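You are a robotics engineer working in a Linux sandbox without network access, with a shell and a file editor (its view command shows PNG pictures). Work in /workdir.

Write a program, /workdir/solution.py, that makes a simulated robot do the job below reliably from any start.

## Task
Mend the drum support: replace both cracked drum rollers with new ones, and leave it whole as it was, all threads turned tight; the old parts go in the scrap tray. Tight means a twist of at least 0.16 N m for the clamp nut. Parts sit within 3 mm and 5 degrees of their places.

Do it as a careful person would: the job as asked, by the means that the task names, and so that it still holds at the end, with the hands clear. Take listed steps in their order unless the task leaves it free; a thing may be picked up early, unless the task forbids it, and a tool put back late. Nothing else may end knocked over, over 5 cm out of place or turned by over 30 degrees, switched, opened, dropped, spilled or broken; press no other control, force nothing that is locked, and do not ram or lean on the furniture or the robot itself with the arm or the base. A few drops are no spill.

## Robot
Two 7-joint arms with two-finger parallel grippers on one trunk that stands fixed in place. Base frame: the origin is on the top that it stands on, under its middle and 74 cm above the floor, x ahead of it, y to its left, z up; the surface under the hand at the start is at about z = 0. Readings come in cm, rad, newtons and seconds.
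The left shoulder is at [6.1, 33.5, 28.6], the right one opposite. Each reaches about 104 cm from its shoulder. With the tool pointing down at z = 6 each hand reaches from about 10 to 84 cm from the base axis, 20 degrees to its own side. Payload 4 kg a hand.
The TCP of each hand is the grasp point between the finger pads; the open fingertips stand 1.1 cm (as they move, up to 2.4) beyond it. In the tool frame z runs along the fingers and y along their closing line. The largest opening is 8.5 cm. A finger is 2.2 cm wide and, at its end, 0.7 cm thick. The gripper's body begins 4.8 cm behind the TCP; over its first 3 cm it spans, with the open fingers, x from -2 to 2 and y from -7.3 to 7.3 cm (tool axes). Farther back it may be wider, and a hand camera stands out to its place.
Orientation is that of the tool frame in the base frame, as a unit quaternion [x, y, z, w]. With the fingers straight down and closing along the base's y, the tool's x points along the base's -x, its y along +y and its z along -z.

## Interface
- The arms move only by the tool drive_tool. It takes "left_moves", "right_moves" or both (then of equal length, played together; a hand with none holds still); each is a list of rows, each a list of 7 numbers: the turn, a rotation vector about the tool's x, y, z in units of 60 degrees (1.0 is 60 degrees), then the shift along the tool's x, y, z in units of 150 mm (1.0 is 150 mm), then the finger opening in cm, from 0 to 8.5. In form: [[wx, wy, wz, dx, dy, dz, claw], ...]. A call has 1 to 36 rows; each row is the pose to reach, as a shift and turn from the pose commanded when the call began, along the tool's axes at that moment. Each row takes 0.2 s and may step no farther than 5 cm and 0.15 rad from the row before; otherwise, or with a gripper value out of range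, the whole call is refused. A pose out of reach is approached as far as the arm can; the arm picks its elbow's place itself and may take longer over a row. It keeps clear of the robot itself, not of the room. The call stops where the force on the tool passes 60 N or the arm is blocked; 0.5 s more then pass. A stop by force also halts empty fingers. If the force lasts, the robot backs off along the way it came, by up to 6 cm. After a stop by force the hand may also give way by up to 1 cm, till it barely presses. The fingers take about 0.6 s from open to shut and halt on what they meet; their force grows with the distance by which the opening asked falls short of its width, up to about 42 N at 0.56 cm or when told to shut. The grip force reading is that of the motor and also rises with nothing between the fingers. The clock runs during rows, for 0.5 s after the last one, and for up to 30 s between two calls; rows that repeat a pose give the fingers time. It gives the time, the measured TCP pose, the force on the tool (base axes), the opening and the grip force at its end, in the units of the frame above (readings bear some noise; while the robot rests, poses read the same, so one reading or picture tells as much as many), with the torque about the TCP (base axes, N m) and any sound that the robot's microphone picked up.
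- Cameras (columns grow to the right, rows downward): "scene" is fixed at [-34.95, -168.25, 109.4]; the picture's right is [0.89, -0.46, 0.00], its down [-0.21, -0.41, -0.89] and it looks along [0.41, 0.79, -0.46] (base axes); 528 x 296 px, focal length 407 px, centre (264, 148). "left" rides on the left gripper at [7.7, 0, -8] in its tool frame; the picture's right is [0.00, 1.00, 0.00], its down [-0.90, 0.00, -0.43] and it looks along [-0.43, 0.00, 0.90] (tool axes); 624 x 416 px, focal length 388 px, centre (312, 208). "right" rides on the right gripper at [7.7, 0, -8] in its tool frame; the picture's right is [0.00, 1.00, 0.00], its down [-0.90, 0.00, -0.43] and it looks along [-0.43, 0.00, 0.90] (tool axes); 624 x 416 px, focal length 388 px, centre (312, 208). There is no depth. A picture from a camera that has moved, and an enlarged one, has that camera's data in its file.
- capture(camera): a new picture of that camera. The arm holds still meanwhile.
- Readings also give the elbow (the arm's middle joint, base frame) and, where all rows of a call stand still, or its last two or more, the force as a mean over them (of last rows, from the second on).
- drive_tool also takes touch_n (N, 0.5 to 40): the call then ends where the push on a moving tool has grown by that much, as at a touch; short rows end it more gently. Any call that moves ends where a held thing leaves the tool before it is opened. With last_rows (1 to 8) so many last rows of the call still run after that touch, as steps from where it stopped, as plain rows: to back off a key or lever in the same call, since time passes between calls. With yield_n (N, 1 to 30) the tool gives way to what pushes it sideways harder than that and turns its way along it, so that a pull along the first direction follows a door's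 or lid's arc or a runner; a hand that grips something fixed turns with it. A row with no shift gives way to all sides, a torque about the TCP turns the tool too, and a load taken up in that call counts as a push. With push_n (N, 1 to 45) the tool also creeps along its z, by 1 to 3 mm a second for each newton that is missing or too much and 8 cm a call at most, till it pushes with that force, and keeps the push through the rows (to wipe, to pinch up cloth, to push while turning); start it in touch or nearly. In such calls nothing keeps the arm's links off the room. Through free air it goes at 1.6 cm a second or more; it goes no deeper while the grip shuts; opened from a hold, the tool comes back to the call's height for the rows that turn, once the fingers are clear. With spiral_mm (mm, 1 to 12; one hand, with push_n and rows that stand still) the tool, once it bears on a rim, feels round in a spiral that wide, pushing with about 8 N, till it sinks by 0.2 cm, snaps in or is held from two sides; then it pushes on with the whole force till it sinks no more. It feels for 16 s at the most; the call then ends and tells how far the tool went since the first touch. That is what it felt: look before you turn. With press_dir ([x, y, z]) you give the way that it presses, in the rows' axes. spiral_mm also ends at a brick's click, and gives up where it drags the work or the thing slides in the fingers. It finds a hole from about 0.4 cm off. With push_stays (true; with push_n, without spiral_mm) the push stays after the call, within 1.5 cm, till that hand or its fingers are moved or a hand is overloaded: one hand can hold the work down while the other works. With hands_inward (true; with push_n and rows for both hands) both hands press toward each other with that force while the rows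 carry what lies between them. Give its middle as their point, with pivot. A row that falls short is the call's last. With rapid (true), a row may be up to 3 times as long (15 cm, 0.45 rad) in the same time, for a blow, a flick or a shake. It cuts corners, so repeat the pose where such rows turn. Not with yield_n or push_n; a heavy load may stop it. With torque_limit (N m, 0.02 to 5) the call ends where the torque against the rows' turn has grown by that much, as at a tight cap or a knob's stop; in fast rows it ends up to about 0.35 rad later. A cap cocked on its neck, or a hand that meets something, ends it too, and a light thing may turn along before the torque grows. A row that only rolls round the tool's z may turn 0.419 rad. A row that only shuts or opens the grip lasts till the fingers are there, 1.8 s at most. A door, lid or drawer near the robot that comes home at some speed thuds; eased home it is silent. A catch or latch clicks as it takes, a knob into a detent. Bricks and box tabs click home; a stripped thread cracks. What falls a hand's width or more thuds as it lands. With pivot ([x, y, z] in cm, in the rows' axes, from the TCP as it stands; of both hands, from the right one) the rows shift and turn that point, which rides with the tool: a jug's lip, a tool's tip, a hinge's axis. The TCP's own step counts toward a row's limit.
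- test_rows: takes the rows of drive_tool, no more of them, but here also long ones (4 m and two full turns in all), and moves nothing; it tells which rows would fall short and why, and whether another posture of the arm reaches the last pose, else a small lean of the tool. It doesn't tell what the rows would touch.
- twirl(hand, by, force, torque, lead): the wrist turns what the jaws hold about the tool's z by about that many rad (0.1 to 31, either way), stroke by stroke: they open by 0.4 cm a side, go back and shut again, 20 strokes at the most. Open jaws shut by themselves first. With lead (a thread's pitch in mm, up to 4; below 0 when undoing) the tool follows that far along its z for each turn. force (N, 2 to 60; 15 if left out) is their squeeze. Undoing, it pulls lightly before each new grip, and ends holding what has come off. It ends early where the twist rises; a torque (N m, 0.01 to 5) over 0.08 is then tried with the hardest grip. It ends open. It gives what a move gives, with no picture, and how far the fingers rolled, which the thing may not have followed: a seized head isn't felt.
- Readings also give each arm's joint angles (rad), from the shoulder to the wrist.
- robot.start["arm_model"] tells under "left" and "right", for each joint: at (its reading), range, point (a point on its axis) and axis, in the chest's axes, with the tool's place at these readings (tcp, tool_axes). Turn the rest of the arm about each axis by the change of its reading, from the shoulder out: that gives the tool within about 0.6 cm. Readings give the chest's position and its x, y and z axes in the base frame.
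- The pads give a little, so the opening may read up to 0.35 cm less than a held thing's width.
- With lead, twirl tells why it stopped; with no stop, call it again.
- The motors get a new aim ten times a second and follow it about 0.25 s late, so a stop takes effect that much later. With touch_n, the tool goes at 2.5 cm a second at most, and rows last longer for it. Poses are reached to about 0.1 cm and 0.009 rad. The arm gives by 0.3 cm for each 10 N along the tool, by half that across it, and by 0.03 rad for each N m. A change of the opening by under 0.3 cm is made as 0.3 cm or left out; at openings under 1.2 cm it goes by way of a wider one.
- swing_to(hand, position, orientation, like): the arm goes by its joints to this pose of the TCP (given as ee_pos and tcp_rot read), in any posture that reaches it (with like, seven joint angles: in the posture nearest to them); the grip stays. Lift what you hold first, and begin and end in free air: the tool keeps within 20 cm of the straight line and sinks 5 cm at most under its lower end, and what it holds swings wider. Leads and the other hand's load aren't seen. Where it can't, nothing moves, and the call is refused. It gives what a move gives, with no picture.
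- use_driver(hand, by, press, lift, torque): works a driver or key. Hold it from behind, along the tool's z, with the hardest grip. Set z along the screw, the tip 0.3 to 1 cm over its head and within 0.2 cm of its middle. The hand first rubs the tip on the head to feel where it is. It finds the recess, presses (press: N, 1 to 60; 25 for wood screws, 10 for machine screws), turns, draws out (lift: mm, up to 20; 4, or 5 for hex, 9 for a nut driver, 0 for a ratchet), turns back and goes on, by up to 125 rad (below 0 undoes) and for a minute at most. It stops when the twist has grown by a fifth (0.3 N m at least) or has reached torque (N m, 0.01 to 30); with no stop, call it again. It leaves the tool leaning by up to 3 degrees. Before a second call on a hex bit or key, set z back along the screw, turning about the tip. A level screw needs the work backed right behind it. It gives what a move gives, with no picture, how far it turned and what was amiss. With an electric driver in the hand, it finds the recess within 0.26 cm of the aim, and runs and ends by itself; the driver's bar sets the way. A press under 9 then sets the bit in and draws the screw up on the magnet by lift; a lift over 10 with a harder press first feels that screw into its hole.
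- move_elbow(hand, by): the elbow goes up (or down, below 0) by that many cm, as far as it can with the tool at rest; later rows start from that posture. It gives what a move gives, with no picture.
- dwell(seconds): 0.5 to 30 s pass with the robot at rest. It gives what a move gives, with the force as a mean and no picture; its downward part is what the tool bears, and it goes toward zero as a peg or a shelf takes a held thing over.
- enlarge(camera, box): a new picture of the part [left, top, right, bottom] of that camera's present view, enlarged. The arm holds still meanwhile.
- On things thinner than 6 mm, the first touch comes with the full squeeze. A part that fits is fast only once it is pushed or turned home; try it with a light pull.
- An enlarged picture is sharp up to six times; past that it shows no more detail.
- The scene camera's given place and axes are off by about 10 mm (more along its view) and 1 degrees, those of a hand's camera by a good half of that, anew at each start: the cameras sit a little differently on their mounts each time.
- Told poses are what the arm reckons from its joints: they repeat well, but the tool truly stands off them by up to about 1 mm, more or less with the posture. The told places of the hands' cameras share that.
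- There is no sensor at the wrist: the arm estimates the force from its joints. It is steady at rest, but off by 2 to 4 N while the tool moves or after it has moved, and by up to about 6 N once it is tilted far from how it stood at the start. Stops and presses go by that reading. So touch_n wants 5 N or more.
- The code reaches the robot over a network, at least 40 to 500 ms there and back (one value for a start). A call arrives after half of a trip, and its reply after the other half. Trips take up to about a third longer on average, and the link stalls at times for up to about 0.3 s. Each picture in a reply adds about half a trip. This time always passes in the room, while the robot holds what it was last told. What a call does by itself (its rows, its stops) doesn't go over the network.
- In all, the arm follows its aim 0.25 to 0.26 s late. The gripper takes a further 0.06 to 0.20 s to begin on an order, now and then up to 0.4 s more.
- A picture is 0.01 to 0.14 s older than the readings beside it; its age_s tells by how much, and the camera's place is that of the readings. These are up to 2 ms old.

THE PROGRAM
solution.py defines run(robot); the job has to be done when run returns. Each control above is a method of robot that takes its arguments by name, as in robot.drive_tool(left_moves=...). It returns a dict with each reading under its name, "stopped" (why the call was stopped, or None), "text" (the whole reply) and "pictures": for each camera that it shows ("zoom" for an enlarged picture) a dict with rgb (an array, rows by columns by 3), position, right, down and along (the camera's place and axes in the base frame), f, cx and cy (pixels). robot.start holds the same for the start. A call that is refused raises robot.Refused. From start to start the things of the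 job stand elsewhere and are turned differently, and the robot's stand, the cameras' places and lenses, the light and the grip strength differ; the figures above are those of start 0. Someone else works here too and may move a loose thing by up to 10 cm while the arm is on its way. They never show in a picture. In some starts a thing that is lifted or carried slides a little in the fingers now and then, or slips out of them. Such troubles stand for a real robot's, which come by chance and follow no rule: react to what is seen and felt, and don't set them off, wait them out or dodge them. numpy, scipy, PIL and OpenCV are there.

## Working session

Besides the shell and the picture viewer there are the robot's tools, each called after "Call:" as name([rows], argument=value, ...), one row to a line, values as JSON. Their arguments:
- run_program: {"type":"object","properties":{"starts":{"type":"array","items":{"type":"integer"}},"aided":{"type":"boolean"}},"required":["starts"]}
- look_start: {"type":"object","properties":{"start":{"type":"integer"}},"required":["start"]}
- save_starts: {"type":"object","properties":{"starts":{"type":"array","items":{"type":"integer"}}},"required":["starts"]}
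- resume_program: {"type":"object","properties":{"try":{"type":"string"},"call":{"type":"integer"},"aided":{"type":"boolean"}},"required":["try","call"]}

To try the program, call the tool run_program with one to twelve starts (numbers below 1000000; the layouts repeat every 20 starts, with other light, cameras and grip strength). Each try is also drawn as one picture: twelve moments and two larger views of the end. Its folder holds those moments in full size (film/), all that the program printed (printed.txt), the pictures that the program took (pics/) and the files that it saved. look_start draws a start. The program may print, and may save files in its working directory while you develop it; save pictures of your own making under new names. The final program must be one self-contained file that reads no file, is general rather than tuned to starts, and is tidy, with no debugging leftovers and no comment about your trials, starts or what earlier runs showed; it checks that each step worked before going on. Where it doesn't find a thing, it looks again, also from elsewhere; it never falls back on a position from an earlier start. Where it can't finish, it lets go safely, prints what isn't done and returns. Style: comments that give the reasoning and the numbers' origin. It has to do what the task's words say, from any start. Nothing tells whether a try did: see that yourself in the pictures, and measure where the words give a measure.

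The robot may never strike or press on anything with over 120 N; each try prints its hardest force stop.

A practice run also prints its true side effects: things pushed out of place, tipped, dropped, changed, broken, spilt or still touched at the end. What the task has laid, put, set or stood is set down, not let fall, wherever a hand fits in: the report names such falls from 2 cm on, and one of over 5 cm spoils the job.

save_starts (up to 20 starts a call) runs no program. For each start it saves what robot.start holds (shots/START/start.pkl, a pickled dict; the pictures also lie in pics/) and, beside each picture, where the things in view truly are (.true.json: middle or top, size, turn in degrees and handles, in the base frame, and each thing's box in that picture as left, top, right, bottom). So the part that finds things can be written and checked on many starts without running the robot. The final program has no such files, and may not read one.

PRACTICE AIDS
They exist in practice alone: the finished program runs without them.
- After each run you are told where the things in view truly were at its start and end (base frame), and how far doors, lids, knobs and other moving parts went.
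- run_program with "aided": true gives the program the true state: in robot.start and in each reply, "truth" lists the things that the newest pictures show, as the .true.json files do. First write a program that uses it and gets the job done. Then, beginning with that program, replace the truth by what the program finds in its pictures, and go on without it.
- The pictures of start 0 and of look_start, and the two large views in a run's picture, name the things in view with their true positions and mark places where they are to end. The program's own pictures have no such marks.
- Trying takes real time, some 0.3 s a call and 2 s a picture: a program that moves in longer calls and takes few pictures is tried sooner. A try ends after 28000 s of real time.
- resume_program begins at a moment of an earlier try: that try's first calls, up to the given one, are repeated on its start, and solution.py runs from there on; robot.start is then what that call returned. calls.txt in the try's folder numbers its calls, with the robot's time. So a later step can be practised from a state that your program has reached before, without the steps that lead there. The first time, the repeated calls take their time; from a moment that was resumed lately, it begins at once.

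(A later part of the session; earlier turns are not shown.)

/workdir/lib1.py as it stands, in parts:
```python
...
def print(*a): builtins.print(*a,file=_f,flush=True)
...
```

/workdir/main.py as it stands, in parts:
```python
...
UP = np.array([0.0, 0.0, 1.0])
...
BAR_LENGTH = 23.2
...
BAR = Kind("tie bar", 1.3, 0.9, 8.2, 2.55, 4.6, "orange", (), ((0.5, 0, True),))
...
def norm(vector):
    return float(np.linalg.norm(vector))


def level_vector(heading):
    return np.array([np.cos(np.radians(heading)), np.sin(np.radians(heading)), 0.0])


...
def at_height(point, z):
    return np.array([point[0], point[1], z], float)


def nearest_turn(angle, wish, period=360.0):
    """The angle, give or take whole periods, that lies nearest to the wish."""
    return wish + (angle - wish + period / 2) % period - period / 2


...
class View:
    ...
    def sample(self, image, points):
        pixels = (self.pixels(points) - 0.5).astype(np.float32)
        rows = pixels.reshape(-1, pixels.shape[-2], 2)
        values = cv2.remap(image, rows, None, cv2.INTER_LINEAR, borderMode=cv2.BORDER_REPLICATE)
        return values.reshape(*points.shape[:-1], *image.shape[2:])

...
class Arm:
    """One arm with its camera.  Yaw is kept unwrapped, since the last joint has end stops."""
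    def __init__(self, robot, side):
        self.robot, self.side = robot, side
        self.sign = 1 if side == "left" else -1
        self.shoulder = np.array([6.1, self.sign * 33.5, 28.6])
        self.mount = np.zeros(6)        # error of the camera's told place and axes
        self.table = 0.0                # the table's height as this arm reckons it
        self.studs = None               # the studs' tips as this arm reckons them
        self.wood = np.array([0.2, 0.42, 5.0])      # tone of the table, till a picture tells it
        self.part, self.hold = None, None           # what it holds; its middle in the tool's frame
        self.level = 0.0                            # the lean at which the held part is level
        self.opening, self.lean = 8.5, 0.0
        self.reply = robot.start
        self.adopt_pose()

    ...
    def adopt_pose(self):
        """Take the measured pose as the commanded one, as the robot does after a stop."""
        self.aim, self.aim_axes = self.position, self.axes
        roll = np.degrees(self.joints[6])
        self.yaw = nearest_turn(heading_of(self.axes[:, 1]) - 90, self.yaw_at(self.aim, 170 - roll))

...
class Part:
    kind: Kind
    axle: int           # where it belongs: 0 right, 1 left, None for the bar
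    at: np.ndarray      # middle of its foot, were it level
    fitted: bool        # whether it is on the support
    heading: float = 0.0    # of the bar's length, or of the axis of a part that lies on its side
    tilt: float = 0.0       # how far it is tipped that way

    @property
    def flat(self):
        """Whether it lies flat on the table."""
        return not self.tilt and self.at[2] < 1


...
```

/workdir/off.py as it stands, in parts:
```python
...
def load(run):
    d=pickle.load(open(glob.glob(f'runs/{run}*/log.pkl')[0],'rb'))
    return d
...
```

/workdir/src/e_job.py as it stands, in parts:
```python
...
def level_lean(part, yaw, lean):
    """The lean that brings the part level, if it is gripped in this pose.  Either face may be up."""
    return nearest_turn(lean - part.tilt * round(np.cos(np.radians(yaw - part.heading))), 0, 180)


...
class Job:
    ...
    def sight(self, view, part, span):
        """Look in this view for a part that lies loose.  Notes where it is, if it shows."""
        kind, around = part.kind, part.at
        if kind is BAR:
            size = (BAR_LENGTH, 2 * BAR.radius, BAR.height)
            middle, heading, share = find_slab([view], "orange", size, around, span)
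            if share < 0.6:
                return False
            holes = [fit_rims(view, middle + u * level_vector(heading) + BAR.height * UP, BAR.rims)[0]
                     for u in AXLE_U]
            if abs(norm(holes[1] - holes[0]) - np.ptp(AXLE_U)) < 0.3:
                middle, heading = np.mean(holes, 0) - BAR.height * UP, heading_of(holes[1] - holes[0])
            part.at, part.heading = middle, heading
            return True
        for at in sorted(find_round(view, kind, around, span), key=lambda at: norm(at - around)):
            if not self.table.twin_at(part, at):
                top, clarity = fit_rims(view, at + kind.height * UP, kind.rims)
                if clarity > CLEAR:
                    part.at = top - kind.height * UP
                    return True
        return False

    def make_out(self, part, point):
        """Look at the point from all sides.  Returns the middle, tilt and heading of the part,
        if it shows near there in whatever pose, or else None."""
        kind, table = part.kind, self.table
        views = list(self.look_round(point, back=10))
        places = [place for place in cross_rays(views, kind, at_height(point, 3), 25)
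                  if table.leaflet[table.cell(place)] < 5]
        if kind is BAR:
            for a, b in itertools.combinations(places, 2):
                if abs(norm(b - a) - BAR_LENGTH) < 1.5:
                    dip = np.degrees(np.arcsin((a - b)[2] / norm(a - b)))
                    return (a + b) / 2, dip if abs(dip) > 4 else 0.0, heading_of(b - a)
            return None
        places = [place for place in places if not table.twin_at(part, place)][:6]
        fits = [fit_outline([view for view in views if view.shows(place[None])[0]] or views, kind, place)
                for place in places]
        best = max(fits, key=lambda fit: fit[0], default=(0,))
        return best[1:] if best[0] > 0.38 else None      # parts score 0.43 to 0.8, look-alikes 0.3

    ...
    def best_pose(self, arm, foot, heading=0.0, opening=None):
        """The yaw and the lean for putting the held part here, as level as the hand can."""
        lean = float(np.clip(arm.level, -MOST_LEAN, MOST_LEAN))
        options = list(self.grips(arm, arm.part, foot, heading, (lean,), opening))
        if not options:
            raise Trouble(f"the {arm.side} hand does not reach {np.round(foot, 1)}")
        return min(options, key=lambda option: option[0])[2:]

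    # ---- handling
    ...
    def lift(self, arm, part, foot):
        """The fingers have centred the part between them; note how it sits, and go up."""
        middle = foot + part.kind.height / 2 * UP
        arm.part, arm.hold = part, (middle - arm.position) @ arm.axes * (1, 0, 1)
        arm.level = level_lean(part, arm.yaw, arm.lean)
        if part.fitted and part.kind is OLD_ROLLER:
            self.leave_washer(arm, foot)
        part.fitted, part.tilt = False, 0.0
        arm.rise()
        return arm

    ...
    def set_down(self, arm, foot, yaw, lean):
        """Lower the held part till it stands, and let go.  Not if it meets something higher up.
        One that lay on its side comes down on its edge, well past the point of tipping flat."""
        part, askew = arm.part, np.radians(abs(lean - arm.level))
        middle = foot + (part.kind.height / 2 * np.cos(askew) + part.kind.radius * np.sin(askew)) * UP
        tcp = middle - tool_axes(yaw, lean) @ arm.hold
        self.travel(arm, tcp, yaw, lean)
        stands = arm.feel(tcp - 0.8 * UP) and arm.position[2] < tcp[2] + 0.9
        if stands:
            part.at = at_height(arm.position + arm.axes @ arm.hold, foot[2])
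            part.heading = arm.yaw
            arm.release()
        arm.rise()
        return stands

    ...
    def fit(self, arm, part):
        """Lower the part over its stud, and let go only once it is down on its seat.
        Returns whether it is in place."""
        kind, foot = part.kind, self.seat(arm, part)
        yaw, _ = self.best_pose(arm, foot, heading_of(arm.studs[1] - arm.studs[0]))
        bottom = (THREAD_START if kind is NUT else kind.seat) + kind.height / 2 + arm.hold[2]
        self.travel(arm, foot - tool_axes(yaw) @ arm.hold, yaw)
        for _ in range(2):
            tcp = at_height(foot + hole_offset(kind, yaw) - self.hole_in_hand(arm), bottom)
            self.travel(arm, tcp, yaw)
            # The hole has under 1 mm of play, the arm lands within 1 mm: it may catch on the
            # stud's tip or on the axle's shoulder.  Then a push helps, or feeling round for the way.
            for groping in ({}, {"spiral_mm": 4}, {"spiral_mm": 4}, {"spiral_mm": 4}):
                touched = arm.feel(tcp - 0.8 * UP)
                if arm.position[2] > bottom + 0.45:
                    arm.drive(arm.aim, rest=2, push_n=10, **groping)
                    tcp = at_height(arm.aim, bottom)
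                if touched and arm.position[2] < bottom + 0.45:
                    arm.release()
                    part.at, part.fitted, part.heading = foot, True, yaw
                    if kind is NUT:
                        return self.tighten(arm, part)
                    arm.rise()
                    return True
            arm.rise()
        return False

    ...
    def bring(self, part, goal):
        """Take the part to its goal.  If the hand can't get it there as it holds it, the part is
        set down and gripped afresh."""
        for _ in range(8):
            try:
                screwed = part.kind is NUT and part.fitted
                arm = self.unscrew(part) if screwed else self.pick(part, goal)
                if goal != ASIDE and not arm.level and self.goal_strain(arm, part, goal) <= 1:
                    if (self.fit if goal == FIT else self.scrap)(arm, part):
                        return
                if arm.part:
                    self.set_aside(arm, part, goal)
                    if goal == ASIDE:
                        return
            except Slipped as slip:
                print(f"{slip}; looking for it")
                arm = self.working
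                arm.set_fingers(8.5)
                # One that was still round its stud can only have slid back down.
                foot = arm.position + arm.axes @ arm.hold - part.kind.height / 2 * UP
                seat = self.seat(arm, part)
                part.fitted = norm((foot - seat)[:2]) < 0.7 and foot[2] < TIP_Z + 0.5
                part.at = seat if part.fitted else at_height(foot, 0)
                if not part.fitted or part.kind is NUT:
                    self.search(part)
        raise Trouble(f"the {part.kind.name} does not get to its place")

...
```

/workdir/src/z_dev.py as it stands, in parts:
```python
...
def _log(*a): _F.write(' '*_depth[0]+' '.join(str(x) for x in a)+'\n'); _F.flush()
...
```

View /workdir/runs/023_start29/film.png

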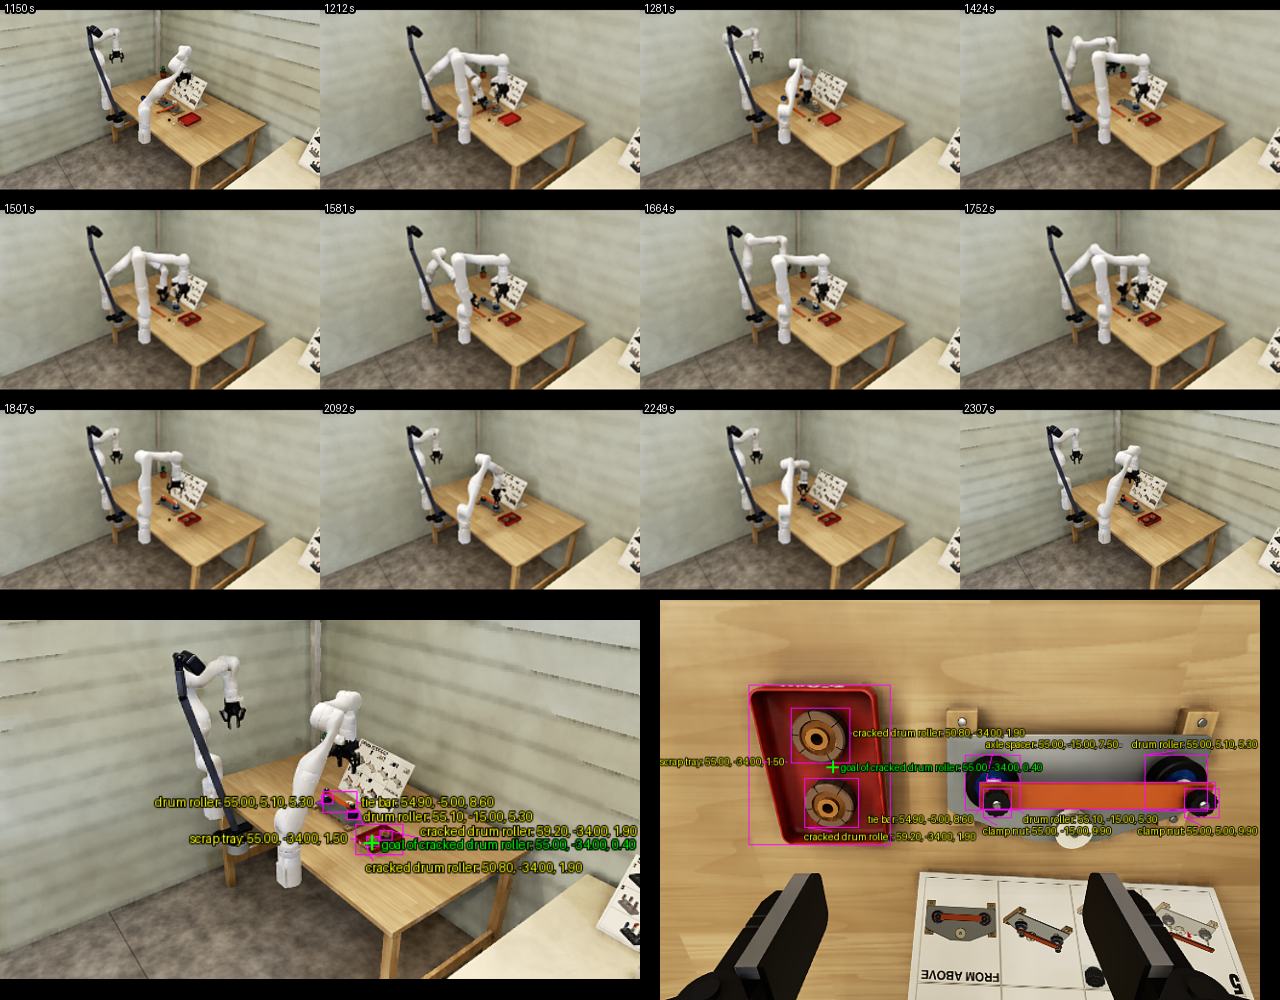

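```bash
cd /workdir && python - <<'EOF'
import pickle,numpy as np,glob
for f in sorted(glob.glob('runs/01[0-2]*/log.pkl')):
    P=pickle.load(open(f,'rb'))
    B=[x['yaw'] for v in P['views'] for x in (v['truth'] or []) if x['name']=='tie bar']
    N=[(x['centre'],x['yaw']) for x in (P['views'][-1]['truth'] or []) if x['name']=='clamp nut']
    print(f.split('/')[1],B[0],B[-1],N)
EOF
grep -E "plan_pick  tie|set_down .*True" runs/012_start2[159]/log.txt | grep -A1 "tie bar" | cut -c1-160
```

```text
010_start0 -90.0 -90.0 [([54.8, 9.8, 13.0], 87.0), ([55.0, -10.0, 9.9], -87.0)]
011_start10 -45.0 -45.0 [([28.3, 14.1, 9.9], -47.0), ([42.4, 0.0, 9.9], -41.0)]
011_start12 -90.0 -90.0 [([45.9, 20.0, 0.8], 94.0), ([44.1, -19.6, 0.8], -92.0)]
011_start13 -90.0 -90.0 [([60.0, 5.0, 9.9], 85.0), ([60.0, -15.0, 9.9], -93.0)]
011_start2 -90.0 -90.0 [([55.0, 5.0, 9.9], 83.0), ([55.0, -15.0, 9.9], -92.0)]
011_start7 -45.0 -45.0 [([4.8, 21.1, 0.8], -11.0), ([37.8, -9.6, 0.8], 104.0)]
011_start8 -90.0 -90.0 [([55.0, 15.0, 9.9], 92.0), ([55.0, -5.0, 9.9], -82.0)]
012_start21 -90.0 -90.0 [([55.0, 5.0, 9.9], 83.0), ([55.0, -15.0, 9.9], -92.0)]
012_start23 -90.0 -90.0 [([40.5, 14.9, 0.8], 85.0), ([39.6, -24.1, 0.8], -96.0)]
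012_start24 -90.0 -90.0 [([46.0, 19.9, 0.8], 114.0), ([44.0, -20.5, 0.8], -93.0)]
012_start25 -90.0 -90.0 [([55.0, 15.0, 9.9], 92.0), ([55.0, -5.0, 9.9], -82.0)]
012_start26 -90.0 90.0 [([60.0, 10.0, 9.9], 91.0), ([60.0, -10.0, 9.9], -88.0)]
012_start29 -90.0 -90.0 [([55.0, 5.0, 9.9], 113.0), ([55.0, -15.0, 9.9], -92.0)]
012_start31 -90.0 -90.0 [([60.0, 10.0, 9.9], 137.0), ([60.0, -10.0, 9.9], -89.0)]
012_start34 -90.0 -90.0 [([60.0, 10.0, 9.9], 89.0), ([60.0, -10.0, 9.9], -89.0)]
012_start35 -90.0 -90.0 [([60.0, 10.0, 9.9], 89.0), ([60.0, -10.0, 9.9], -89.0)]
012_start36 -90.0 -90.0 [([55.0, 5.0, 9.9], 84.0), ([55.0, -15.0, 9.9], -92.0)]
012_start37 -90.0 -90.0 [([55.0, 15.0, 9.9], 93.0), ([55.0, -5.0, 9.9], -82.0)]
012_start38 -90.0 -90.0 [([60.0, 5.0, 9.9], 85.0), ([60.0, -15.0, 9.9], -94.0)]
runs/012_start21/log.txt:  = plan_pick  tie barNone@[55.02, -5.0, 8.2] aside -> (right,[55.01, -7.99, 10.75],-270.01,0)
runs/012_start21/log.txt:  = set_down  right [40.02, -5.05, 0.0] -89.83 -> True
--
runs/012_start21/log.txt:  = plan_pick  tie barNone@[39.93, -5.05, 0.0] fit -> (right,[39.91, -2.05, 2.55],-89.68,0)
runs/012_start21/log.txt:  = plan_pick  tie barNone@[39.92, -5.04, 0.0] fit -> (right,[39.91, -2.04, 2.55],-89.84,0)
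runs/012_start21/log.txt:  = plan_pick  tie barNone@[45.24, -10.33, 0.0] fit -> (right,[45.25, -7.33, 2.55],-90.16,0)
runs/012_start25/log.txt:  = set_down  right [40.02, -13.52, 0.0] -14.50 -> True
--
runs/012_start25/log.txt:  = plan_pick  tie barNone@[55.01, 4.99, 8.2] aside -> (left,[55.01, 7.99, 10.75],270.03,0)
runs/012_start25/log.txt:  = set_down  left [38.01, 6.48, 0.0] 90.03 -> True
--
runs/012_start25/log.txt:  = plan_pick  tie barNone@[37.97, 6.57, 0.0] fit -> (left,[37.96, 3.57, 2.55],89.84,0)
runs/012_start29/log.txt:  = set_down  right [39.51, -23.99, 0.0] -29.12 -> True
--
runs/012_start29/log.txt:  = plan_pick  tie barNone@[55.0, -4.99, 8.2] aside -> (right,[55.0, -8.04, 10.75],-269.95,0)
runs/012_start29/log.txt:  = set_down  right [35.5, -4.5, 0.0] -89.98 -> True
--
runs/012_start29/log.txt:  = plan_pick  tie barNone@[35.46, -4.58, 0.0] fit -> (right,[35.46, -1.58, 2.55],-90.00,0)
```

```bash
cd /workdir && python - <<'EOF'
def sub(p,a,b):
    s=open(p).read(); assert s.count(a)==1,(p,a,s.count(a)); open(p,'w').write(s.replace(a,b))
E='src/e_job.py'
sub('src/c_arm.py','''        self.level = 0.0                            # the lean at which the held part is level
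''','''        self.level = 0.0                            # the lean at which the held part is level
        self.spin = 0.0                             # from the hand's yaw to that part's heading
''')
sub(E,'''            part.at, part.heading = middle, heading
            return True
''','''            part.at, part.heading = middle, nearest_turn(heading, part.heading, 180)
            return True
''')
sub(E,'''            for a, b in itertools.combinations(places, 2):
                if abs(norm(b - a) - BAR_LENGTH) < 1.5:
''','''            for a, b in itertools.permutations(places, 2):
                if abs(norm(b - a) - BAR_LENGTH) < 1.5 and (b - a) @ level_vector(part.heading) >= 0:
''')
sub(E,'''        return min(options, key=lambda option: option[0])[2:]
''','''
        def cost(option):       # the bar keeps its ends as they were, if the wrist allows
            swapped = abs(nearest_turn(option[2] + arm.spin - heading, 0)) > 90
            return option[0] + 2 * (swapped and arm.part.kind is BAR)

        return min(options, key=cost)[2:]
''')
sub(E,'''        arm.level = level_lean(part, arm.yaw, arm.lean)
''','''        arm.level, arm.spin = level_lean(part, arm.yaw, arm.lean), part.heading - arm.yaw
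''')
sub(E,'''            part.heading = arm.yaw
''','''            part.heading = arm.yaw + arm.spin
''')
sub(E,'''part.at, part.fitted, part.heading = foot, True, yaw
''','''part.at, part.fitted, part.heading = foot, True, yaw + arm.spin
''')
sub(E,'''                part.at = seat if part.fitted else at_height(foot, 0)
''','''                part.at, part.heading = seat if part.fitted else at_height(foot, 0), arm.yaw + arm.spin
''')
sub('src/d_room.py',"# of the bar's length, or of the axis of a part that lies on its side","# of the bar's left end, or of the axis of a part that lies on its side")
EOF
cat > src/z_inject.py <<'EOF'

# ======================= development only: let parts fall, to exercise the recovery
import random as _rd
_INJ = dict(n=0, plan=None, armed=False)
_lift0, _drive0 = Job.lift, Arm.drive
def _lift(self, arm, part, foot):
    if _INJ['plan'] is None:
        seed = int(abs(self.robot.start['left_force'][0]) * 1e3 + self.robot.start['pictures']['left']['rgb'].sum())
        _INJ['rng'] = r = _rd.Random(seed)
        _INJ['plan'] = {k: r.choice([3, 3.5, 4, 4.5, 5]) for k in r.sample(range(15), 4)}
    _INJ['armed'] = _INJ['plan'].get(_INJ['n']); _INJ['n'] += 1
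    return _lift0(self, arm, part, foot)
def _drive(self, target, *a, **k):
    h = _INJ['armed']
    if h and self.part:
        _INJ['armed'] = False
        print('inject', self.part.kind.name, self.part.axle, 'from z', round(self.aim[2], 1), 'at', h)
        _log('INJECT', self.part.kind.name, h)
        w = min(self.width + 0.9, 8.5); n = int(h / 0.9)
        rows = [[0, 0, 0, *(self.aim_axes.T @ (UP * 0.9 * (i + 1)) / 15), 0.0 if i < n else w] for i in range(n + 3)]
        self.reply = self.robot.drive_tool(**{self.side + '_moves': np.array(rows).tolist()})
        self.adopt_pose(); self.opening = 0.0
        return _drive0(self, self.aim, rest=3)
    return _drive0(self, target, *a, **k)
Job.lift, Arm.drive = _lift, _drive
EOF
cat > mki.sh <<'EOF'
#!/bin/sh
# dev build with drops injected
cd /workdir; cat src/[a-e]_*.py > main.py; cat main.py src/z_inject.py src/z_dev.py > solution.py; python -m py_compile solution.py
EOF
chmod +x mki.sh; ./mki.sh; python -m pyflakes main.py 2>&1 | head
```

```text
python3.13: No module named pyflakes
```

Call:
run_program(starts=[23,24,27,30,32,39,40,42,48,53,57,45], aided=true)

```text
start 23: the program ran to its end; ended at 1595 s after 416 calls; force stops 0; side effects: none; picture: runs/024_start23/film.png
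truly, at the start (base frame, cm): tie bar middle [55.0, -5.0, 8.6], turned -90.0 degrees; drum roller middle [62.0, 32.8, 1.5], turned -92.0 degrees; axle spacer middle [55.0, 5.0, 7.5], turned -90.0 degrees; drum roller middle [51.6, 22.4, 1.5], turned 148.0 degrees; axle spacer middle [55.0, -15.0, 7.5], turned -90.0 degrees; clamp nut middle [55.0, 5.0, 9.9], turned -90.0 degrees; clamp nut middle [55.0, -15.0, 9.9], turned -90.0 degrees; cracked drum roller middle [55.0, 5.0, 5.3], turned -90.0 degrees; cracked drum roller middle [55.0, -15.0, 5.3], turned -90.0 degrees; scrap top [55.0, -34.0, 0.4], turned -90.0 degrees; scrap tray middle [55.0, -34.0, 1.5], turned -90.0 degrees
truly, at the end (base frame, cm): tie bar middle [55.0, -5.1, 8.6], turned -90.0 degrees; drum roller middle [55.0, 5.0, 5.3], turned -121.0 degrees; axle spacer middle [55.0, 5.1, 7.5], turned -124.0 degrees; drum roller middle [55.1, -15.0, 5.3], turned 103.0 degrees; axle spacer middle [55.0, -15.0, 7.5], turned -106.0 degrees; clamp nut middle [55.0, 5.0, 9.9], turned 82.0 degrees; clamp nut middle [55.0, -15.0, 9.9], turned -92.0 degrees; cracked drum roller middle [50.8, -34.0, 1.9], turned -105.0 degrees; cracked drum roller middle [59.2, -34.1, 1.9], turned -91.0 degrees; scrap top [55.0, -34.0, 0.4], turned -90.0 degrees; scrap tray middle [55.0, -34.0, 1.5], turned -90.0 degrees
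inject spacer 0 from z 9.4 at 4.5
the spacer slipped out of the fingers; looking for it
inject spacer 1 from z 9.4 at 5
the spacer slipped out of the fingers; looking for it
inject new roller 0 from z 2.8 at 3
the new roller slipped out of the fingers; looking for it
inject new roller 0 from z 2.8 at 4
the new roller slipped out of the fingers; looking for it
Both rollers are replaced, the nuts are tight and the old rollers are in the tray.

start 24: the program ran to its end; ended at 1767 s after 493 calls; force stops 0; side effects: none; picture: runs/024_start24/film.png
truly, at the start (base frame, cm): tie bar middle [60.0, 0.0, 8.6], turned -90.0 degrees; drum roller middle [45.4, 30.0, 1.5], turned 24.0 degrees; axle spacer middle [60.0, 10.0, 7.5], turned -90.0 degrees; drum roller middle [70.3, 24.6, 1.5], turned 116.0 degrees; axle spacer middle [60.0, -10.0, 7.5], turned -90.0 degrees; clamp nut middle [60.0, 10.0, 9.9], turned -90.0 degrees; clamp nut middle [60.0, -10.0, 9.9], turned -90.0 degrees; cracked drum roller middle [60.0, 10.0, 5.3], turned -90.0 degrees; cracked drum roller middle [60.0, -10.0, 5.3], turned -90.0 degrees; scrap top [60.0, -29.0, 0.4], turned -90.0 degrees; scrap tray middle [60.0, -29.0, 1.5], turned -90.0 degrees
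truly, at the end (base frame, cm): tie bar middle [60.0, -0.1, 8.6], turned -90.0 degrees; drum roller middle [60.0, 10.0, 5.3], turned 5.0 degrees; axle spacer middle [60.0, 10.0, 7.5], turned -91.0 degrees; drum roller middle [60.0, -9.9, 5.1], turned 85.0 degrees; axle spacer middle [60.0, -9.9, 7.3], turned 151.0 degrees; clamp nut middle [60.0, 10.0, 9.9], turned 120.0 degrees; clamp nut middle [60.0, -10.0, 9.9], turned -89.0 degrees; cracked drum roller middle [55.8, -29.1, 1.9], turned -108.0 degrees; cracked drum roller middle [64.4, -28.9, 2.1], turned -100.0 degrees; scrap top [60.1, -29.0, 0.4], turned -90.0 degrees; scrap tray middle [60.1, -29.0, 1.5], turned -90.0 degrees
the cracked roller slipped out of the fingers; looking for it
A thrust washer is not to be seen on its seat.
the cracked roller slipped out of the fingers; looking for it
inject cracked roller 1 from z 6.6 at 4
the cracked roller slipped out of the fingers; looking for it
inject spacer 0 from z 2.6 at 3
the spacer slipped out of the fingers; looking for it
inject spacer 0 from z 2.8 at 3.5
the spacer slipped out of the fingers; looking for it
inject spacer 0 from z 2.8 at 4
the spacer slipped out of the fingers; looking for it
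Both rollers are replaced, the nuts are tight and the old rollers are in the tray.

start 27: the program ran to its end; ended at 684 s after 142 calls; force stops 0; side effects: dr nut0 is still touched; picture: runs/024_start27/film.png
truly, at the start (base frame, cm): tie bar middle [35.4, 14.1, 8.6], turned -45.0 degrees; drum roller middle [30.8, 4.0, 1.5], turned -98.0 degrees; axle spacer middle [42.4, 7.1, 7.5], turned -45.0 degrees; clamp nut middle [42.4, 7.1, 9.9], turned -45.0 degrees; cracked drum roller middle [28.3, 21.2, 5.3], turned -45.0 degrees; cracked drum roller middle [42.4, 7.1, 5.3], turned -45.0 degrees; scrap top [55.9, -6.4, 0.4], turned -45.0 degrees; leaflet middle [44.2, 37.3, 13.3], turned -48.0 degrees; scrap tray middle [55.9, -6.4, 1.5], turned -45.0 degrees
truly, at the end (base frame, cm): tie bar middle [35.4, 14.1, 8.6], turned -45.0 degrees; drum roller middle [30.8, 4.0, 1.5], turned -98.0 degrees; axle spacer middle [28.3, 21.2, 7.5], turned -45.0 degrees; drum roller middle [13.3, 15.8, 1.5], turned 99.0 degrees; clamp nut middle [7.0, 21.6, 13.0], turned -11.0 degrees; clamp nut middle [37.8, -10.9, 0.8], turned 103.0 degrees; cracked drum roller middle [28.3, 21.2, 5.3], turned -45.0 degrees; cracked drum roller middle [42.4, 7.1, 5.3], turned -45.0 degrees; scrap top [55.9, -6.4, 0.4], turned -45.0 degrees; leaflet middle [44.2, 37.3, 13.3], turned -48.0 degrees
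Stopped: the right hand did not get to [ 5.4 21.6 15. ].  Not done: take off the left clamp nut; take off the tie bar; take off the right spacer; take off the left spacer; scrap the right cracked roller; scrap the left cracked roller; fit the right new roller; fit the left new roller; refit the right spacer; refit the left spacer; refit the tie bar; refit and tighten the right clamp nut; refit and tighten the left clamp nut; look the work over.
The hands could not be taken clear: the right hand did not get to [ 5.4 21.6 15. ].

start 30: the program ran to its end; ended at 2143 s after 497 calls; force stops 0; side effects: none; picture: runs/024_start30/film.png
truly, at the start (base frame, cm): tie bar middle [35.4, 7.1, 8.6], turned -45.0 degrees; drum roller middle [25.5, 0.7, 1.5], turned -58.0 degrees; drum roller middle [16.6, 26.2, 1.5], turned -11.0 degrees; axle spacer middle [42.4, 0.0, 7.5], turned -45.0 degrees; clamp nut middle [42.4, 0.0, 9.9], turned -45.0 degrees; cracked drum roller middle [28.3, 14.1, 5.3], turned -45.0 degrees; cracked drum roller middle [42.4, 0.0, 5.3], turned -45.0 degrees; scrap top [55.9, -13.4, 0.4], turned -45.0 degrees; leaflet middle [55.3, 29.6, 13.3], turned -51.0 degrees; scrap tray middle [55.9, -13.4, 1.5], turned -45.0 degrees
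truly, at the end (base frame, cm): tie bar middle [35.4, 7.1, 8.6], turned 135.0 degrees; drum roller middle [42.5, 0.0, 5.3], turned -78.0 degrees; axle spacer middle [28.3, 14.1, 7.5], turned -46.0 degrees; drum roller middle [28.3, 14.1, 5.3], turned -176.0 degrees; axle spacer middle [42.5, 0.0, 7.5], turned -46.0 degrees; clamp nut middle [28.3, 14.1, 9.9], turned 101.0 degrees; clamp nut middle [42.4, 0.0, 9.9], turned 128.0 degrees; cracked drum roller middle [53.1, -16.3, 1.9], turned -170.0 degrees; cracked drum roller middle [59.2, -10.5, 1.9], turned -144.0 degrees; scrap top [55.9, -13.4, 0.4], turned -45.0 degrees; scrap tray middle [55.9, -13.4, 1.5], turned -45.0 degrees; leaflet middle [55.3, 29.6, 13.3], turned -51.0 degrees
inject clamp nut 1 from z 13.1 at 4
the clamp nut slipped out of the fingers; looking for it
inject spacer 1 from z 9.4 at 5
the spacer slipped out of the fingers; looking for it
inject new roller 0 from z 2.8 at 4.5
the new roller slipped out of the fingers; looking for it
inject tie bar None from z 2.5 at 4.5
the tie bar slipped out of the fingers; looking for it
Both rollers are replaced, the nuts are tight and the old rollers are in the tray.

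start 32: the program ran to its end; ended at 1709 s after 462 calls; force stops 0; side effects: none; picture: runs/024_start32/film.png
truly, at the start (base frame, cm): tie bar middle [60.0, 0.0, 8.6], turned -90.0 degrees; drum roller middle [71.4, 7.0, 1.5], turned -74.0 degrees; axle spacer middle [60.0, 10.0, 7.5], turned -90.0 degrees; drum roller middle [79.0, 39.1, 1.5], turned 106.0 degrees; axle spacer middle [60.0, -10.0, 7.5], turned -90.0 degrees; clamp nut middle [60.0, 10.0, 9.9], turned -90.0 degrees; clamp nut middle [60.0, -10.0, 9.9], turned -90.0 degrees; cracked drum roller middle [60.0, 10.0, 5.3], turned -90.0 degrees; cracked drum roller middle [60.0, -10.0, 5.3], turned -90.0 degrees; scrap top [60.0, -29.0, 0.4], turned -90.0 degrees; scrap tray middle [60.0, -29.0, 1.5], turned -90.0 degrees
truly, at the end (base frame, cm): tie bar middle [60.1, 0.0, 8.6], turned -90.0 degrees; drum roller middle [60.0, -10.0, 5.3], turned -150.0 degrees; axle spacer middle [60.0, 10.0, 7.5], turned -91.0 degrees; drum roller middle [60.1, 10.0, 5.3], turned -88.0 degrees; axle spacer middle [60.0, -10.0, 7.5], turned -89.0 degrees; clamp nut middle [60.0, 10.0, 9.9], turned 89.0 degrees; clamp nut middle [60.0, -10.0, 9.9], turned -89.0 degrees; cracked drum roller middle [55.8, -29.1, 1.9], turned -115.0 degrees; cracked drum roller middle [64.3, -29.2, 1.9], turned -103.0 degrees; scrap top [60.1, -29.0, 0.4], turned -90.0 degrees; scrap tray middle [60.1, -29.0, 1.5], turned -90.0 degrees
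inject cracked roller 0 from z 6.4 at 4
the cracked roller slipped out of the fingers; looking for it
inject new roller 0 from z 2.8 at 3.5
the new roller slipped out of the fingers; looking for it
inject new roller 0 from z 2.8 at 4
the new roller slipped out of the fingers; looking for it
inject new roller 0 from z 2.8 at 3.5
the new roller slipped out of the fingers; looking for it
Both rollers are replaced, the nuts are tight and the old rollers are in the tray.

start 39: the program ran to its end; ended at 1575 s after 293 calls; force stops 0; side effects: dr roller0 is still touched; picture: runs/024_start39/film.png
truly, at the start (base frame, cm): tie bar middle [60.0, 0.0, 8.6], turned -90.0 degrees; drum roller middle [57.3, 21.5, 1.5], turned -15.0 degrees; axle spacer middle [60.0, 10.0, 7.5], turned -90.0 degrees; drum roller middle [74.2, 28.3, 1.5], turned 177.0 degrees; axle spacer middle [60.0, -10.0, 7.5], turned -90.0 degrees; clamp nut middle [60.0, 10.0, 9.9], turned -90.0 degrees; clamp nut middle [60.0, -10.0, 9.9], turned -90.0 degrees; cracked drum roller middle [60.0, 10.0, 5.3], turned -90.0 degrees; cracked drum roller middle [60.0, -10.0, 5.3], turned -90.0 degrees; scrap top [60.0, -29.0, 0.4], turned -90.0 degrees; scrap tray middle [60.0, -29.0, 1.5], turned -90.0 degrees
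truly, at the end (base frame, cm): tie bar middle [42.0, 1.6, 0.5], turned -90.0 degrees; thrust washer middle [60.0, 10.0, 3.7], turned -90.0 degrees; drum roller middle [34.8, 20.6, 12.4], turned -56.0 degrees; axle spacer middle [48.3, 27.4, 0.7], turned -95.0 degrees; clamp nut middle [45.5, 19.9, 0.8], turned 94.0 degrees; cracked drum roller middle [55.8, -29.2, 1.9], turned -114.0 degrees
inject clamp nut 0 from z 13.1 at 3
the clamp nut slipped out of the fingers; looking for it
inject new roller 0 from z 2.8 at 5
the new roller slipped out of the fingers; looking for it
Stopped: there is no free spot for the new roller.  Not done: fit the right new roller; fit the left new roller; refit the right spacer; refit the left spacer; refit the tie bar; refit and tighten the right clamp nut; refit and tighten the left clamp nut; look the work over.
The hands could not be taken clear: there is no free spot for the new roller.

start 40: the program ran to its end; ended at 1620 s after 414 calls; force stops 0; side effects: none; picture: runs/024_start40/film.png
truly, at the start (base frame, cm): tie bar middle [55.0, 0.0, 8.6], turned -90.0 degrees; drum roller middle [44.9, 5.1, 1.5], turned -126.0 degrees; axle spacer middle [55.0, 10.0, 7.5], turned -90.0 degrees; drum roller middle [72.4, 27.6, 1.5], turned 19.0 degrees; axle spacer middle [55.0, -10.0, 7.5], turned -90.0 degrees; clamp nut middle [55.0, 10.0, 9.9], turned -90.0 degrees; clamp nut middle [55.0, -10.0, 9.9], turned -90.0 degrees; cracked drum roller middle [55.0, 10.0, 5.3], turned -90.0 degrees; cracked drum roller middle [55.0, -10.0, 5.3], turned -90.0 degrees; scrap top [55.0, -29.0, 0.4], turned -90.0 degrees; scrap tray middle [55.0, -29.0, 1.5], turned -90.0 degrees
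truly, at the end (base frame, cm): tie bar middle [55.0, -0.1, 8.6], turned -90.0 degrees; drum roller middle [55.1, -10.0, 5.3], turned -154.0 degrees; axle spacer middle [55.0, 10.0, 7.5], turned -95.0 degrees; drum roller middle [55.0, 10.0, 5.3], turned -8.0 degrees; axle spacer middle [55.0, -10.1, 7.5], turned -102.0 degrees; clamp nut middle [55.0, 10.0, 9.9], turned 89.0 degrees; clamp nut middle [55.0, -10.0, 9.9], turned -87.0 degrees; cracked drum roller middle [51.0, -28.8, 1.9], turned -115.0 degrees; cracked drum roller middle [59.2, -28.9, 1.9], turned -100.0 degrees; scrap top [55.1, -29.0, 0.4], turned -90.0 degrees; scrap tray middle [55.1, -29.0, 1.5], turned -90.0 degrees; leaflet middle [82.0, -10.6, 13.3], turned -83.0 degrees
inject spacer 0 from z 9.4 at 4.5
the spacer slipped out of the fingers; looking for it
inject spacer 0 from z 9.4 at 3
the spacer slipped out of the fingers; looking for it
inject spacer 1 from z 9.4 at 5
the spacer slipped out of the fingers; looking for it
inject spacer 1 from z 2.6 at 4
the spacer slipped out of the fingers; looking for it
Both rollers are replaced, the nuts are tight and the old rollers are in the tray.

start 42: the program ran to its end; ended at 1316 s after 148 calls; force stops 0; side effects: none; picture: runs/024_start42/film.png
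truly, at the start (base frame, cm): tie bar middle [55.0, -5.0, 8.6], turned -90.0 degrees; drum roller middle [59.2, 19.0, 1.5], turned -138.0 degrees; axle spacer middle [55.0, 5.0, 7.5], turned -90.0 degrees; drum roller middle [58.4, 36.7, 1.5], turned 14.0 degrees; axle spacer middle [55.0, -15.0, 7.5], turned -90.0 degrees; clamp nut middle [55.0, 5.0, 9.9], turned -90.0 degrees; clamp nut middle [55.0, -15.0, 9.9], turned -90.0 degrees; cracked drum roller middle [55.0, 5.0, 5.3], turned -90.0 degrees; cracked drum roller middle [55.0, -15.0, 5.3], turned -90.0 degrees; scrap top [55.0, -34.0, 0.4], turned -90.0 degrees; scrap tray middle [55.0, -34.0, 1.5], turned -90.0 degrees
truly, at the end (base frame, cm): tie bar middle [55.0, -5.0, 8.6], turned -90.0 degrees; drum roller middle [59.2, 19.0, 1.5], turned -138.0 degrees; axle spacer middle [55.0, -15.0, 7.5], turned -90.0 degrees; clamp nut middle [55.0, 5.0, 10.7], turned 41.0 degrees; clamp nut middle [40.1, -23.6, 0.8], turned -96.0 degrees; cracked drum roller middle [55.0, 5.0, 5.3], turned -90.0 degrees; cracked drum roller middle [55.0, -15.0, 5.3], turned -90.0 degrees; scrap top [55.0, -34.0, 0.4], turned -90.0 degrees
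inject clamp nut 1 from z 13.5 at 3.5
the clamp nut slipped out of the fingers; looking for it
Stopped: a clamp nut does not come off.  Not done: take off the left clamp nut; take off the tie bar; take off the right spacer; take off the left spacer; scrap the right cracked roller; scrap the left cracked roller; fit the right new roller; fit the left new roller; refit the right spacer; refit the left spacer; refit the tie bar; refit and tighten the right clamp nut; refit and tighten the left clamp nut; look the work over.

start 48: the program ran to its end; ended at 1753 s after 429 calls; force stops 0; side effects: none; picture: runs/024_start48/film.png
truly, at the start (base frame, cm): tie bar middle [55.0, 5.0, 8.6], turned -90.0 degrees; drum roller middle [62.7, 25.4, 1.5], turned -32.0 degrees; axle spacer middle [55.0, 15.0, 7.5], turned -90.0 degrees; drum roller middle [66.8, 49.5, 1.5], turned 92.0 degrees; axle spacer middle [55.0, -5.0, 7.5], turned -90.0 degrees; clamp nut middle [55.0, 15.0, 9.9], turned -90.0 degrees; clamp nut middle [55.0, -5.0, 9.9], turned -90.0 degrees; cracked drum roller middle [55.0, 15.0, 5.3], turned -90.0 degrees; cracked drum roller middle [55.0, -5.0, 5.3], turned -90.0 degrees; scrap top [55.0, -24.0, 0.4], turned -90.0 degrees; scrap tray middle [55.0, -24.0, 1.5], turned -90.0 degrees
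truly, at the end (base frame, cm): tie bar middle [54.9, 5.1, 8.6], turned -90.0 degrees; drum roller middle [55.1, -5.0, 5.3], turned -67.0 degrees; axle spacer middle [55.0, 15.1, 7.5], turned -88.0 degrees; drum roller middle [55.0, 15.0, 5.3], turned 51.0 degrees; clamp nut middle [55.0, 15.0, 9.9], turned 9.0 degrees; clamp nut middle [55.0, -5.0, 9.9], turned -82.0 degrees; cracked drum roller middle [51.0, -24.0, 1.9], turned -122.0 degrees; cracked drum roller middle [59.2, -23.8, 1.9], turned -101.0 degrees; scrap top [55.1, -24.0, 0.4], turned -90.0 degrees; scrap tray middle [55.1, -24.0, 1.5], turned -90.0 degrees; leaflet middle [83.4, -5.7, 13.3], turned -90.0 degrees
inject clamp nut 1 from z 13.6 at 3.5
the clamp nut slipped out of the fingers; looking for it
inject tie bar None from z 10.7 at 4.5
the tie bar slipped out of the fingers; looking for it
inject spacer 1 from z 9.4 at 4
the spacer slipped out of the fingers; looking for it
the cracked roller slipped out of the fingers; looking for it
inject new roller 1 from z 2.8 at 3
the new roller slipped out of the fingers; looking for it
Both rollers are replaced, the nuts are tight and the old rollers are in the tray.

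start 53: the program ran to its end; ended at 1640 s after 179 calls; force stops 0; side effects: none; picture: runs/024_start53/film.png
truly, at the start (base frame, cm): tie bar middle [60.0, -5.0, 8.6], turned -90.0 degrees; drum roller middle [52.6, -10.0, 1.5], turned -112.0 degrees; axle spacer middle [60.0, 5.0, 7.5], turned -90.0 degrees; drum roller middle [64.3, 29.0, 1.5], turned -69.0 degrees; axle spacer middle [60.0, -15.0, 7.5], turned -90.0 degrees; clamp nut middle [60.0, 5.0, 9.9], turned -90.0 degrees; clamp nut middle [60.0, -15.0, 9.9], turned -90.0 degrees; cracked drum roller middle [60.0, 5.0, 5.3], turned -90.0 degrees; cracked drum roller middle [60.0, -15.0, 5.3], turned -90.0 degrees; scrap top [60.0, -34.0, 0.4], turned -90.0 degrees; scrap tray middle [60.0, -34.0, 1.5], turned -90.0 degrees
truly, at the end (base frame, cm): tie bar middle [60.0, -5.0, 8.6], turned -90.0 degrees; drum roller middle [52.6, -10.0, 1.5], turned -112.0 degrees; drum roller middle [64.3, 29.0, 1.5], turned -69.0 degrees; axle spacer middle [60.0, -15.0, 7.5], turned -90.0 degrees; clamp nut middle [60.0, 5.0, 10.7], turned 154.0 degrees; clamp nut middle [44.0, -24.6, 0.8], turned -99.0 degrees; cracked drum roller middle [60.0, 5.0, 5.3], turned -90.0 degrees; cracked drum roller middle [60.0, -15.0, 5.3], turned -90.0 degrees; scrap top [60.0, -34.0, 0.4], turned -90.0 degrees
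inject clamp nut 1 from z 12.9 at 5
the clamp nut slipped out of the fingers; looking for it
inject clamp nut 1 from z 13.1 at 4
the clamp nut slipped out of the fingers; looking for it
Stopped: a clamp nut does not come off.  Not done: take off the left clamp nut; take off the tie bar; take off the right spacer; take off the left spacer; scrap the right cracked roller; scrap the left cracked roller; fit the right new roller; fit the left new roller; refit the right spacer; refit the left spacer; refit the tie bar; refit and tighten the right clamp nut; refit and tighten the left clamp nut; look the work over.

start 57: the program ran to its end; ended at 989 s after 237 calls; force stops 0; side effects: dr worn1 is still touched; picture: runs/024_start57/film.png
truly, at the start (base frame, cm): tie bar middle [55.0, 5.0, 8.6], turned -90.0 degrees; drum roller middle [67.3, 26.8, 1.5], turned -132.0 degrees; axle spacer middle [55.0, 15.0, 7.5], turned -90.0 degrees; drum roller middle [53.8, 48.6, 1.5], turned -66.0 degrees; axle spacer middle [55.0, -5.0, 7.5], turned -90.0 degrees; clamp nut middle [55.0, 15.0, 9.9], turned -90.0 degrees; clamp nut middle [55.0, -5.0, 9.9], turned -90.0 degrees; cracked drum roller middle [55.0, 15.0, 5.3], turned -90.0 degrees; cracked drum roller middle [55.0, -5.0, 5.3], turned -90.0 degrees; scrap top [55.0, -24.0, 0.4], turned -90.0 degrees; scrap tray middle [55.0, -24.0, 1.5], turned -90.0 degrees
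truly, at the end (base frame, cm): tie bar middle [38.0, 6.0, 0.5], turned -90.0 degrees; drum roller middle [67.3, 26.8, 1.5], turned -132.0 degrees; axle spacer middle [37.0, -20.9, 0.7], turned -98.0 degrees; clamp nut middle [40.1, -13.5, 0.8], turned -82.0 degrees; cracked drum roller middle [55.0, 15.0, 5.3], turned -90.0 degrees; cracked drum roller middle [50.1, -41.1, 12.5], turned -132.0 degrees; scrap top [55.1, -24.0, 0.4], turned -90.0 degrees; scrap tray middle [55.1, -24.0, 1.5], turned -90.0 degrees
inject tie bar None from z 10.7 at 5
the tie bar slipped out of the fingers; looking for it
inject tie bar None from z 11.9 at 3
the tie bar slipped out of the fingers; looking for it
Stopped: the cracked roller could not be set down in the tray.  Not done: scrap the right cracked roller; scrap the left cracked roller; fit the right new roller; fit the left new roller; refit the right spacer; refit the left spacer; refit the tie bar; refit and tighten the right clamp nut; refit and tighten the left clamp nut; look the work over.
The hands could not be taken clear: the cracked roller could not be set down.

start 45: the program ran to its end; ended at 1699 s after 432 calls; force stops 0; side effects: none; picture: runs/024_start45/film.png
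truly, at the start (base frame, cm): tie bar middle [55.0, 5.0, 8.6], turned -90.0 degrees; drum roller middle [51.3, 41.8, 1.5], turned 71.0 degrees; axle spacer middle [55.0, 15.0, 7.5], turned -90.0 degrees; drum roller middle [62.9, 26.6, 1.5], turned -30.0 degrees; axle spacer middle [55.0, -5.0, 7.5], turned -90.0 degrees; clamp nut middle [55.0, 15.0, 9.9], turned -90.0 degrees; clamp nut middle [55.0, -5.0, 9.9], turned -90.0 degrees; cracked drum roller middle [55.0, 15.0, 5.3], turned -90.0 degrees; cracked drum roller middle [55.0, -5.0, 5.3], turned -90.0 degrees; scrap top [55.0, -24.0, 0.4], turned -90.0 degrees; scrap tray middle [55.0, -24.0, 1.5], turned -90.0 degrees
truly, at the end (base frame, cm): tie bar middle [55.0, 5.0, 8.6], turned -90.0 degrees; drum roller middle [55.0, 15.0, 5.3], turned 40.0 degrees; axle spacer middle [55.0, 15.0, 7.5], turned 116.0 degrees; drum roller middle [55.1, -5.0, 5.3], turned -61.0 degrees; axle spacer middle [55.1, -5.0, 7.5], turned -82.0 degrees; clamp nut middle [55.0, 15.0, 9.9], turned 93.0 degrees; clamp nut middle [55.0, -5.0, 9.9], turned -82.0 degrees; cracked drum roller middle [50.8, -24.0, 1.9], turned -120.0 degrees; cracked drum roller middle [59.1, -24.0, 1.9], turned -101.0 degrees; scrap top [55.1, -24.0, 0.4], turned -90.0 degrees; scrap tray middle [55.1, -24.0, 1.5], turned -90.0 degrees
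inject spacer 1 from z 9.4 at 3.5
the spacer slipped out of the fingers; looking for it
inject spacer 0 from z 2.6 at 4.5
the spacer slipped out of the fingers; looking for it
inject spacer 1 from z 2.6 at 3
the spacer slipped out of the fingers; looking for it
inject spacer 1 from z 2.6 at 5
the spacer slipped out of the fingers; looking for it
Both rollers are replaced, the nuts are tight and the old rollers are in the tray.
```

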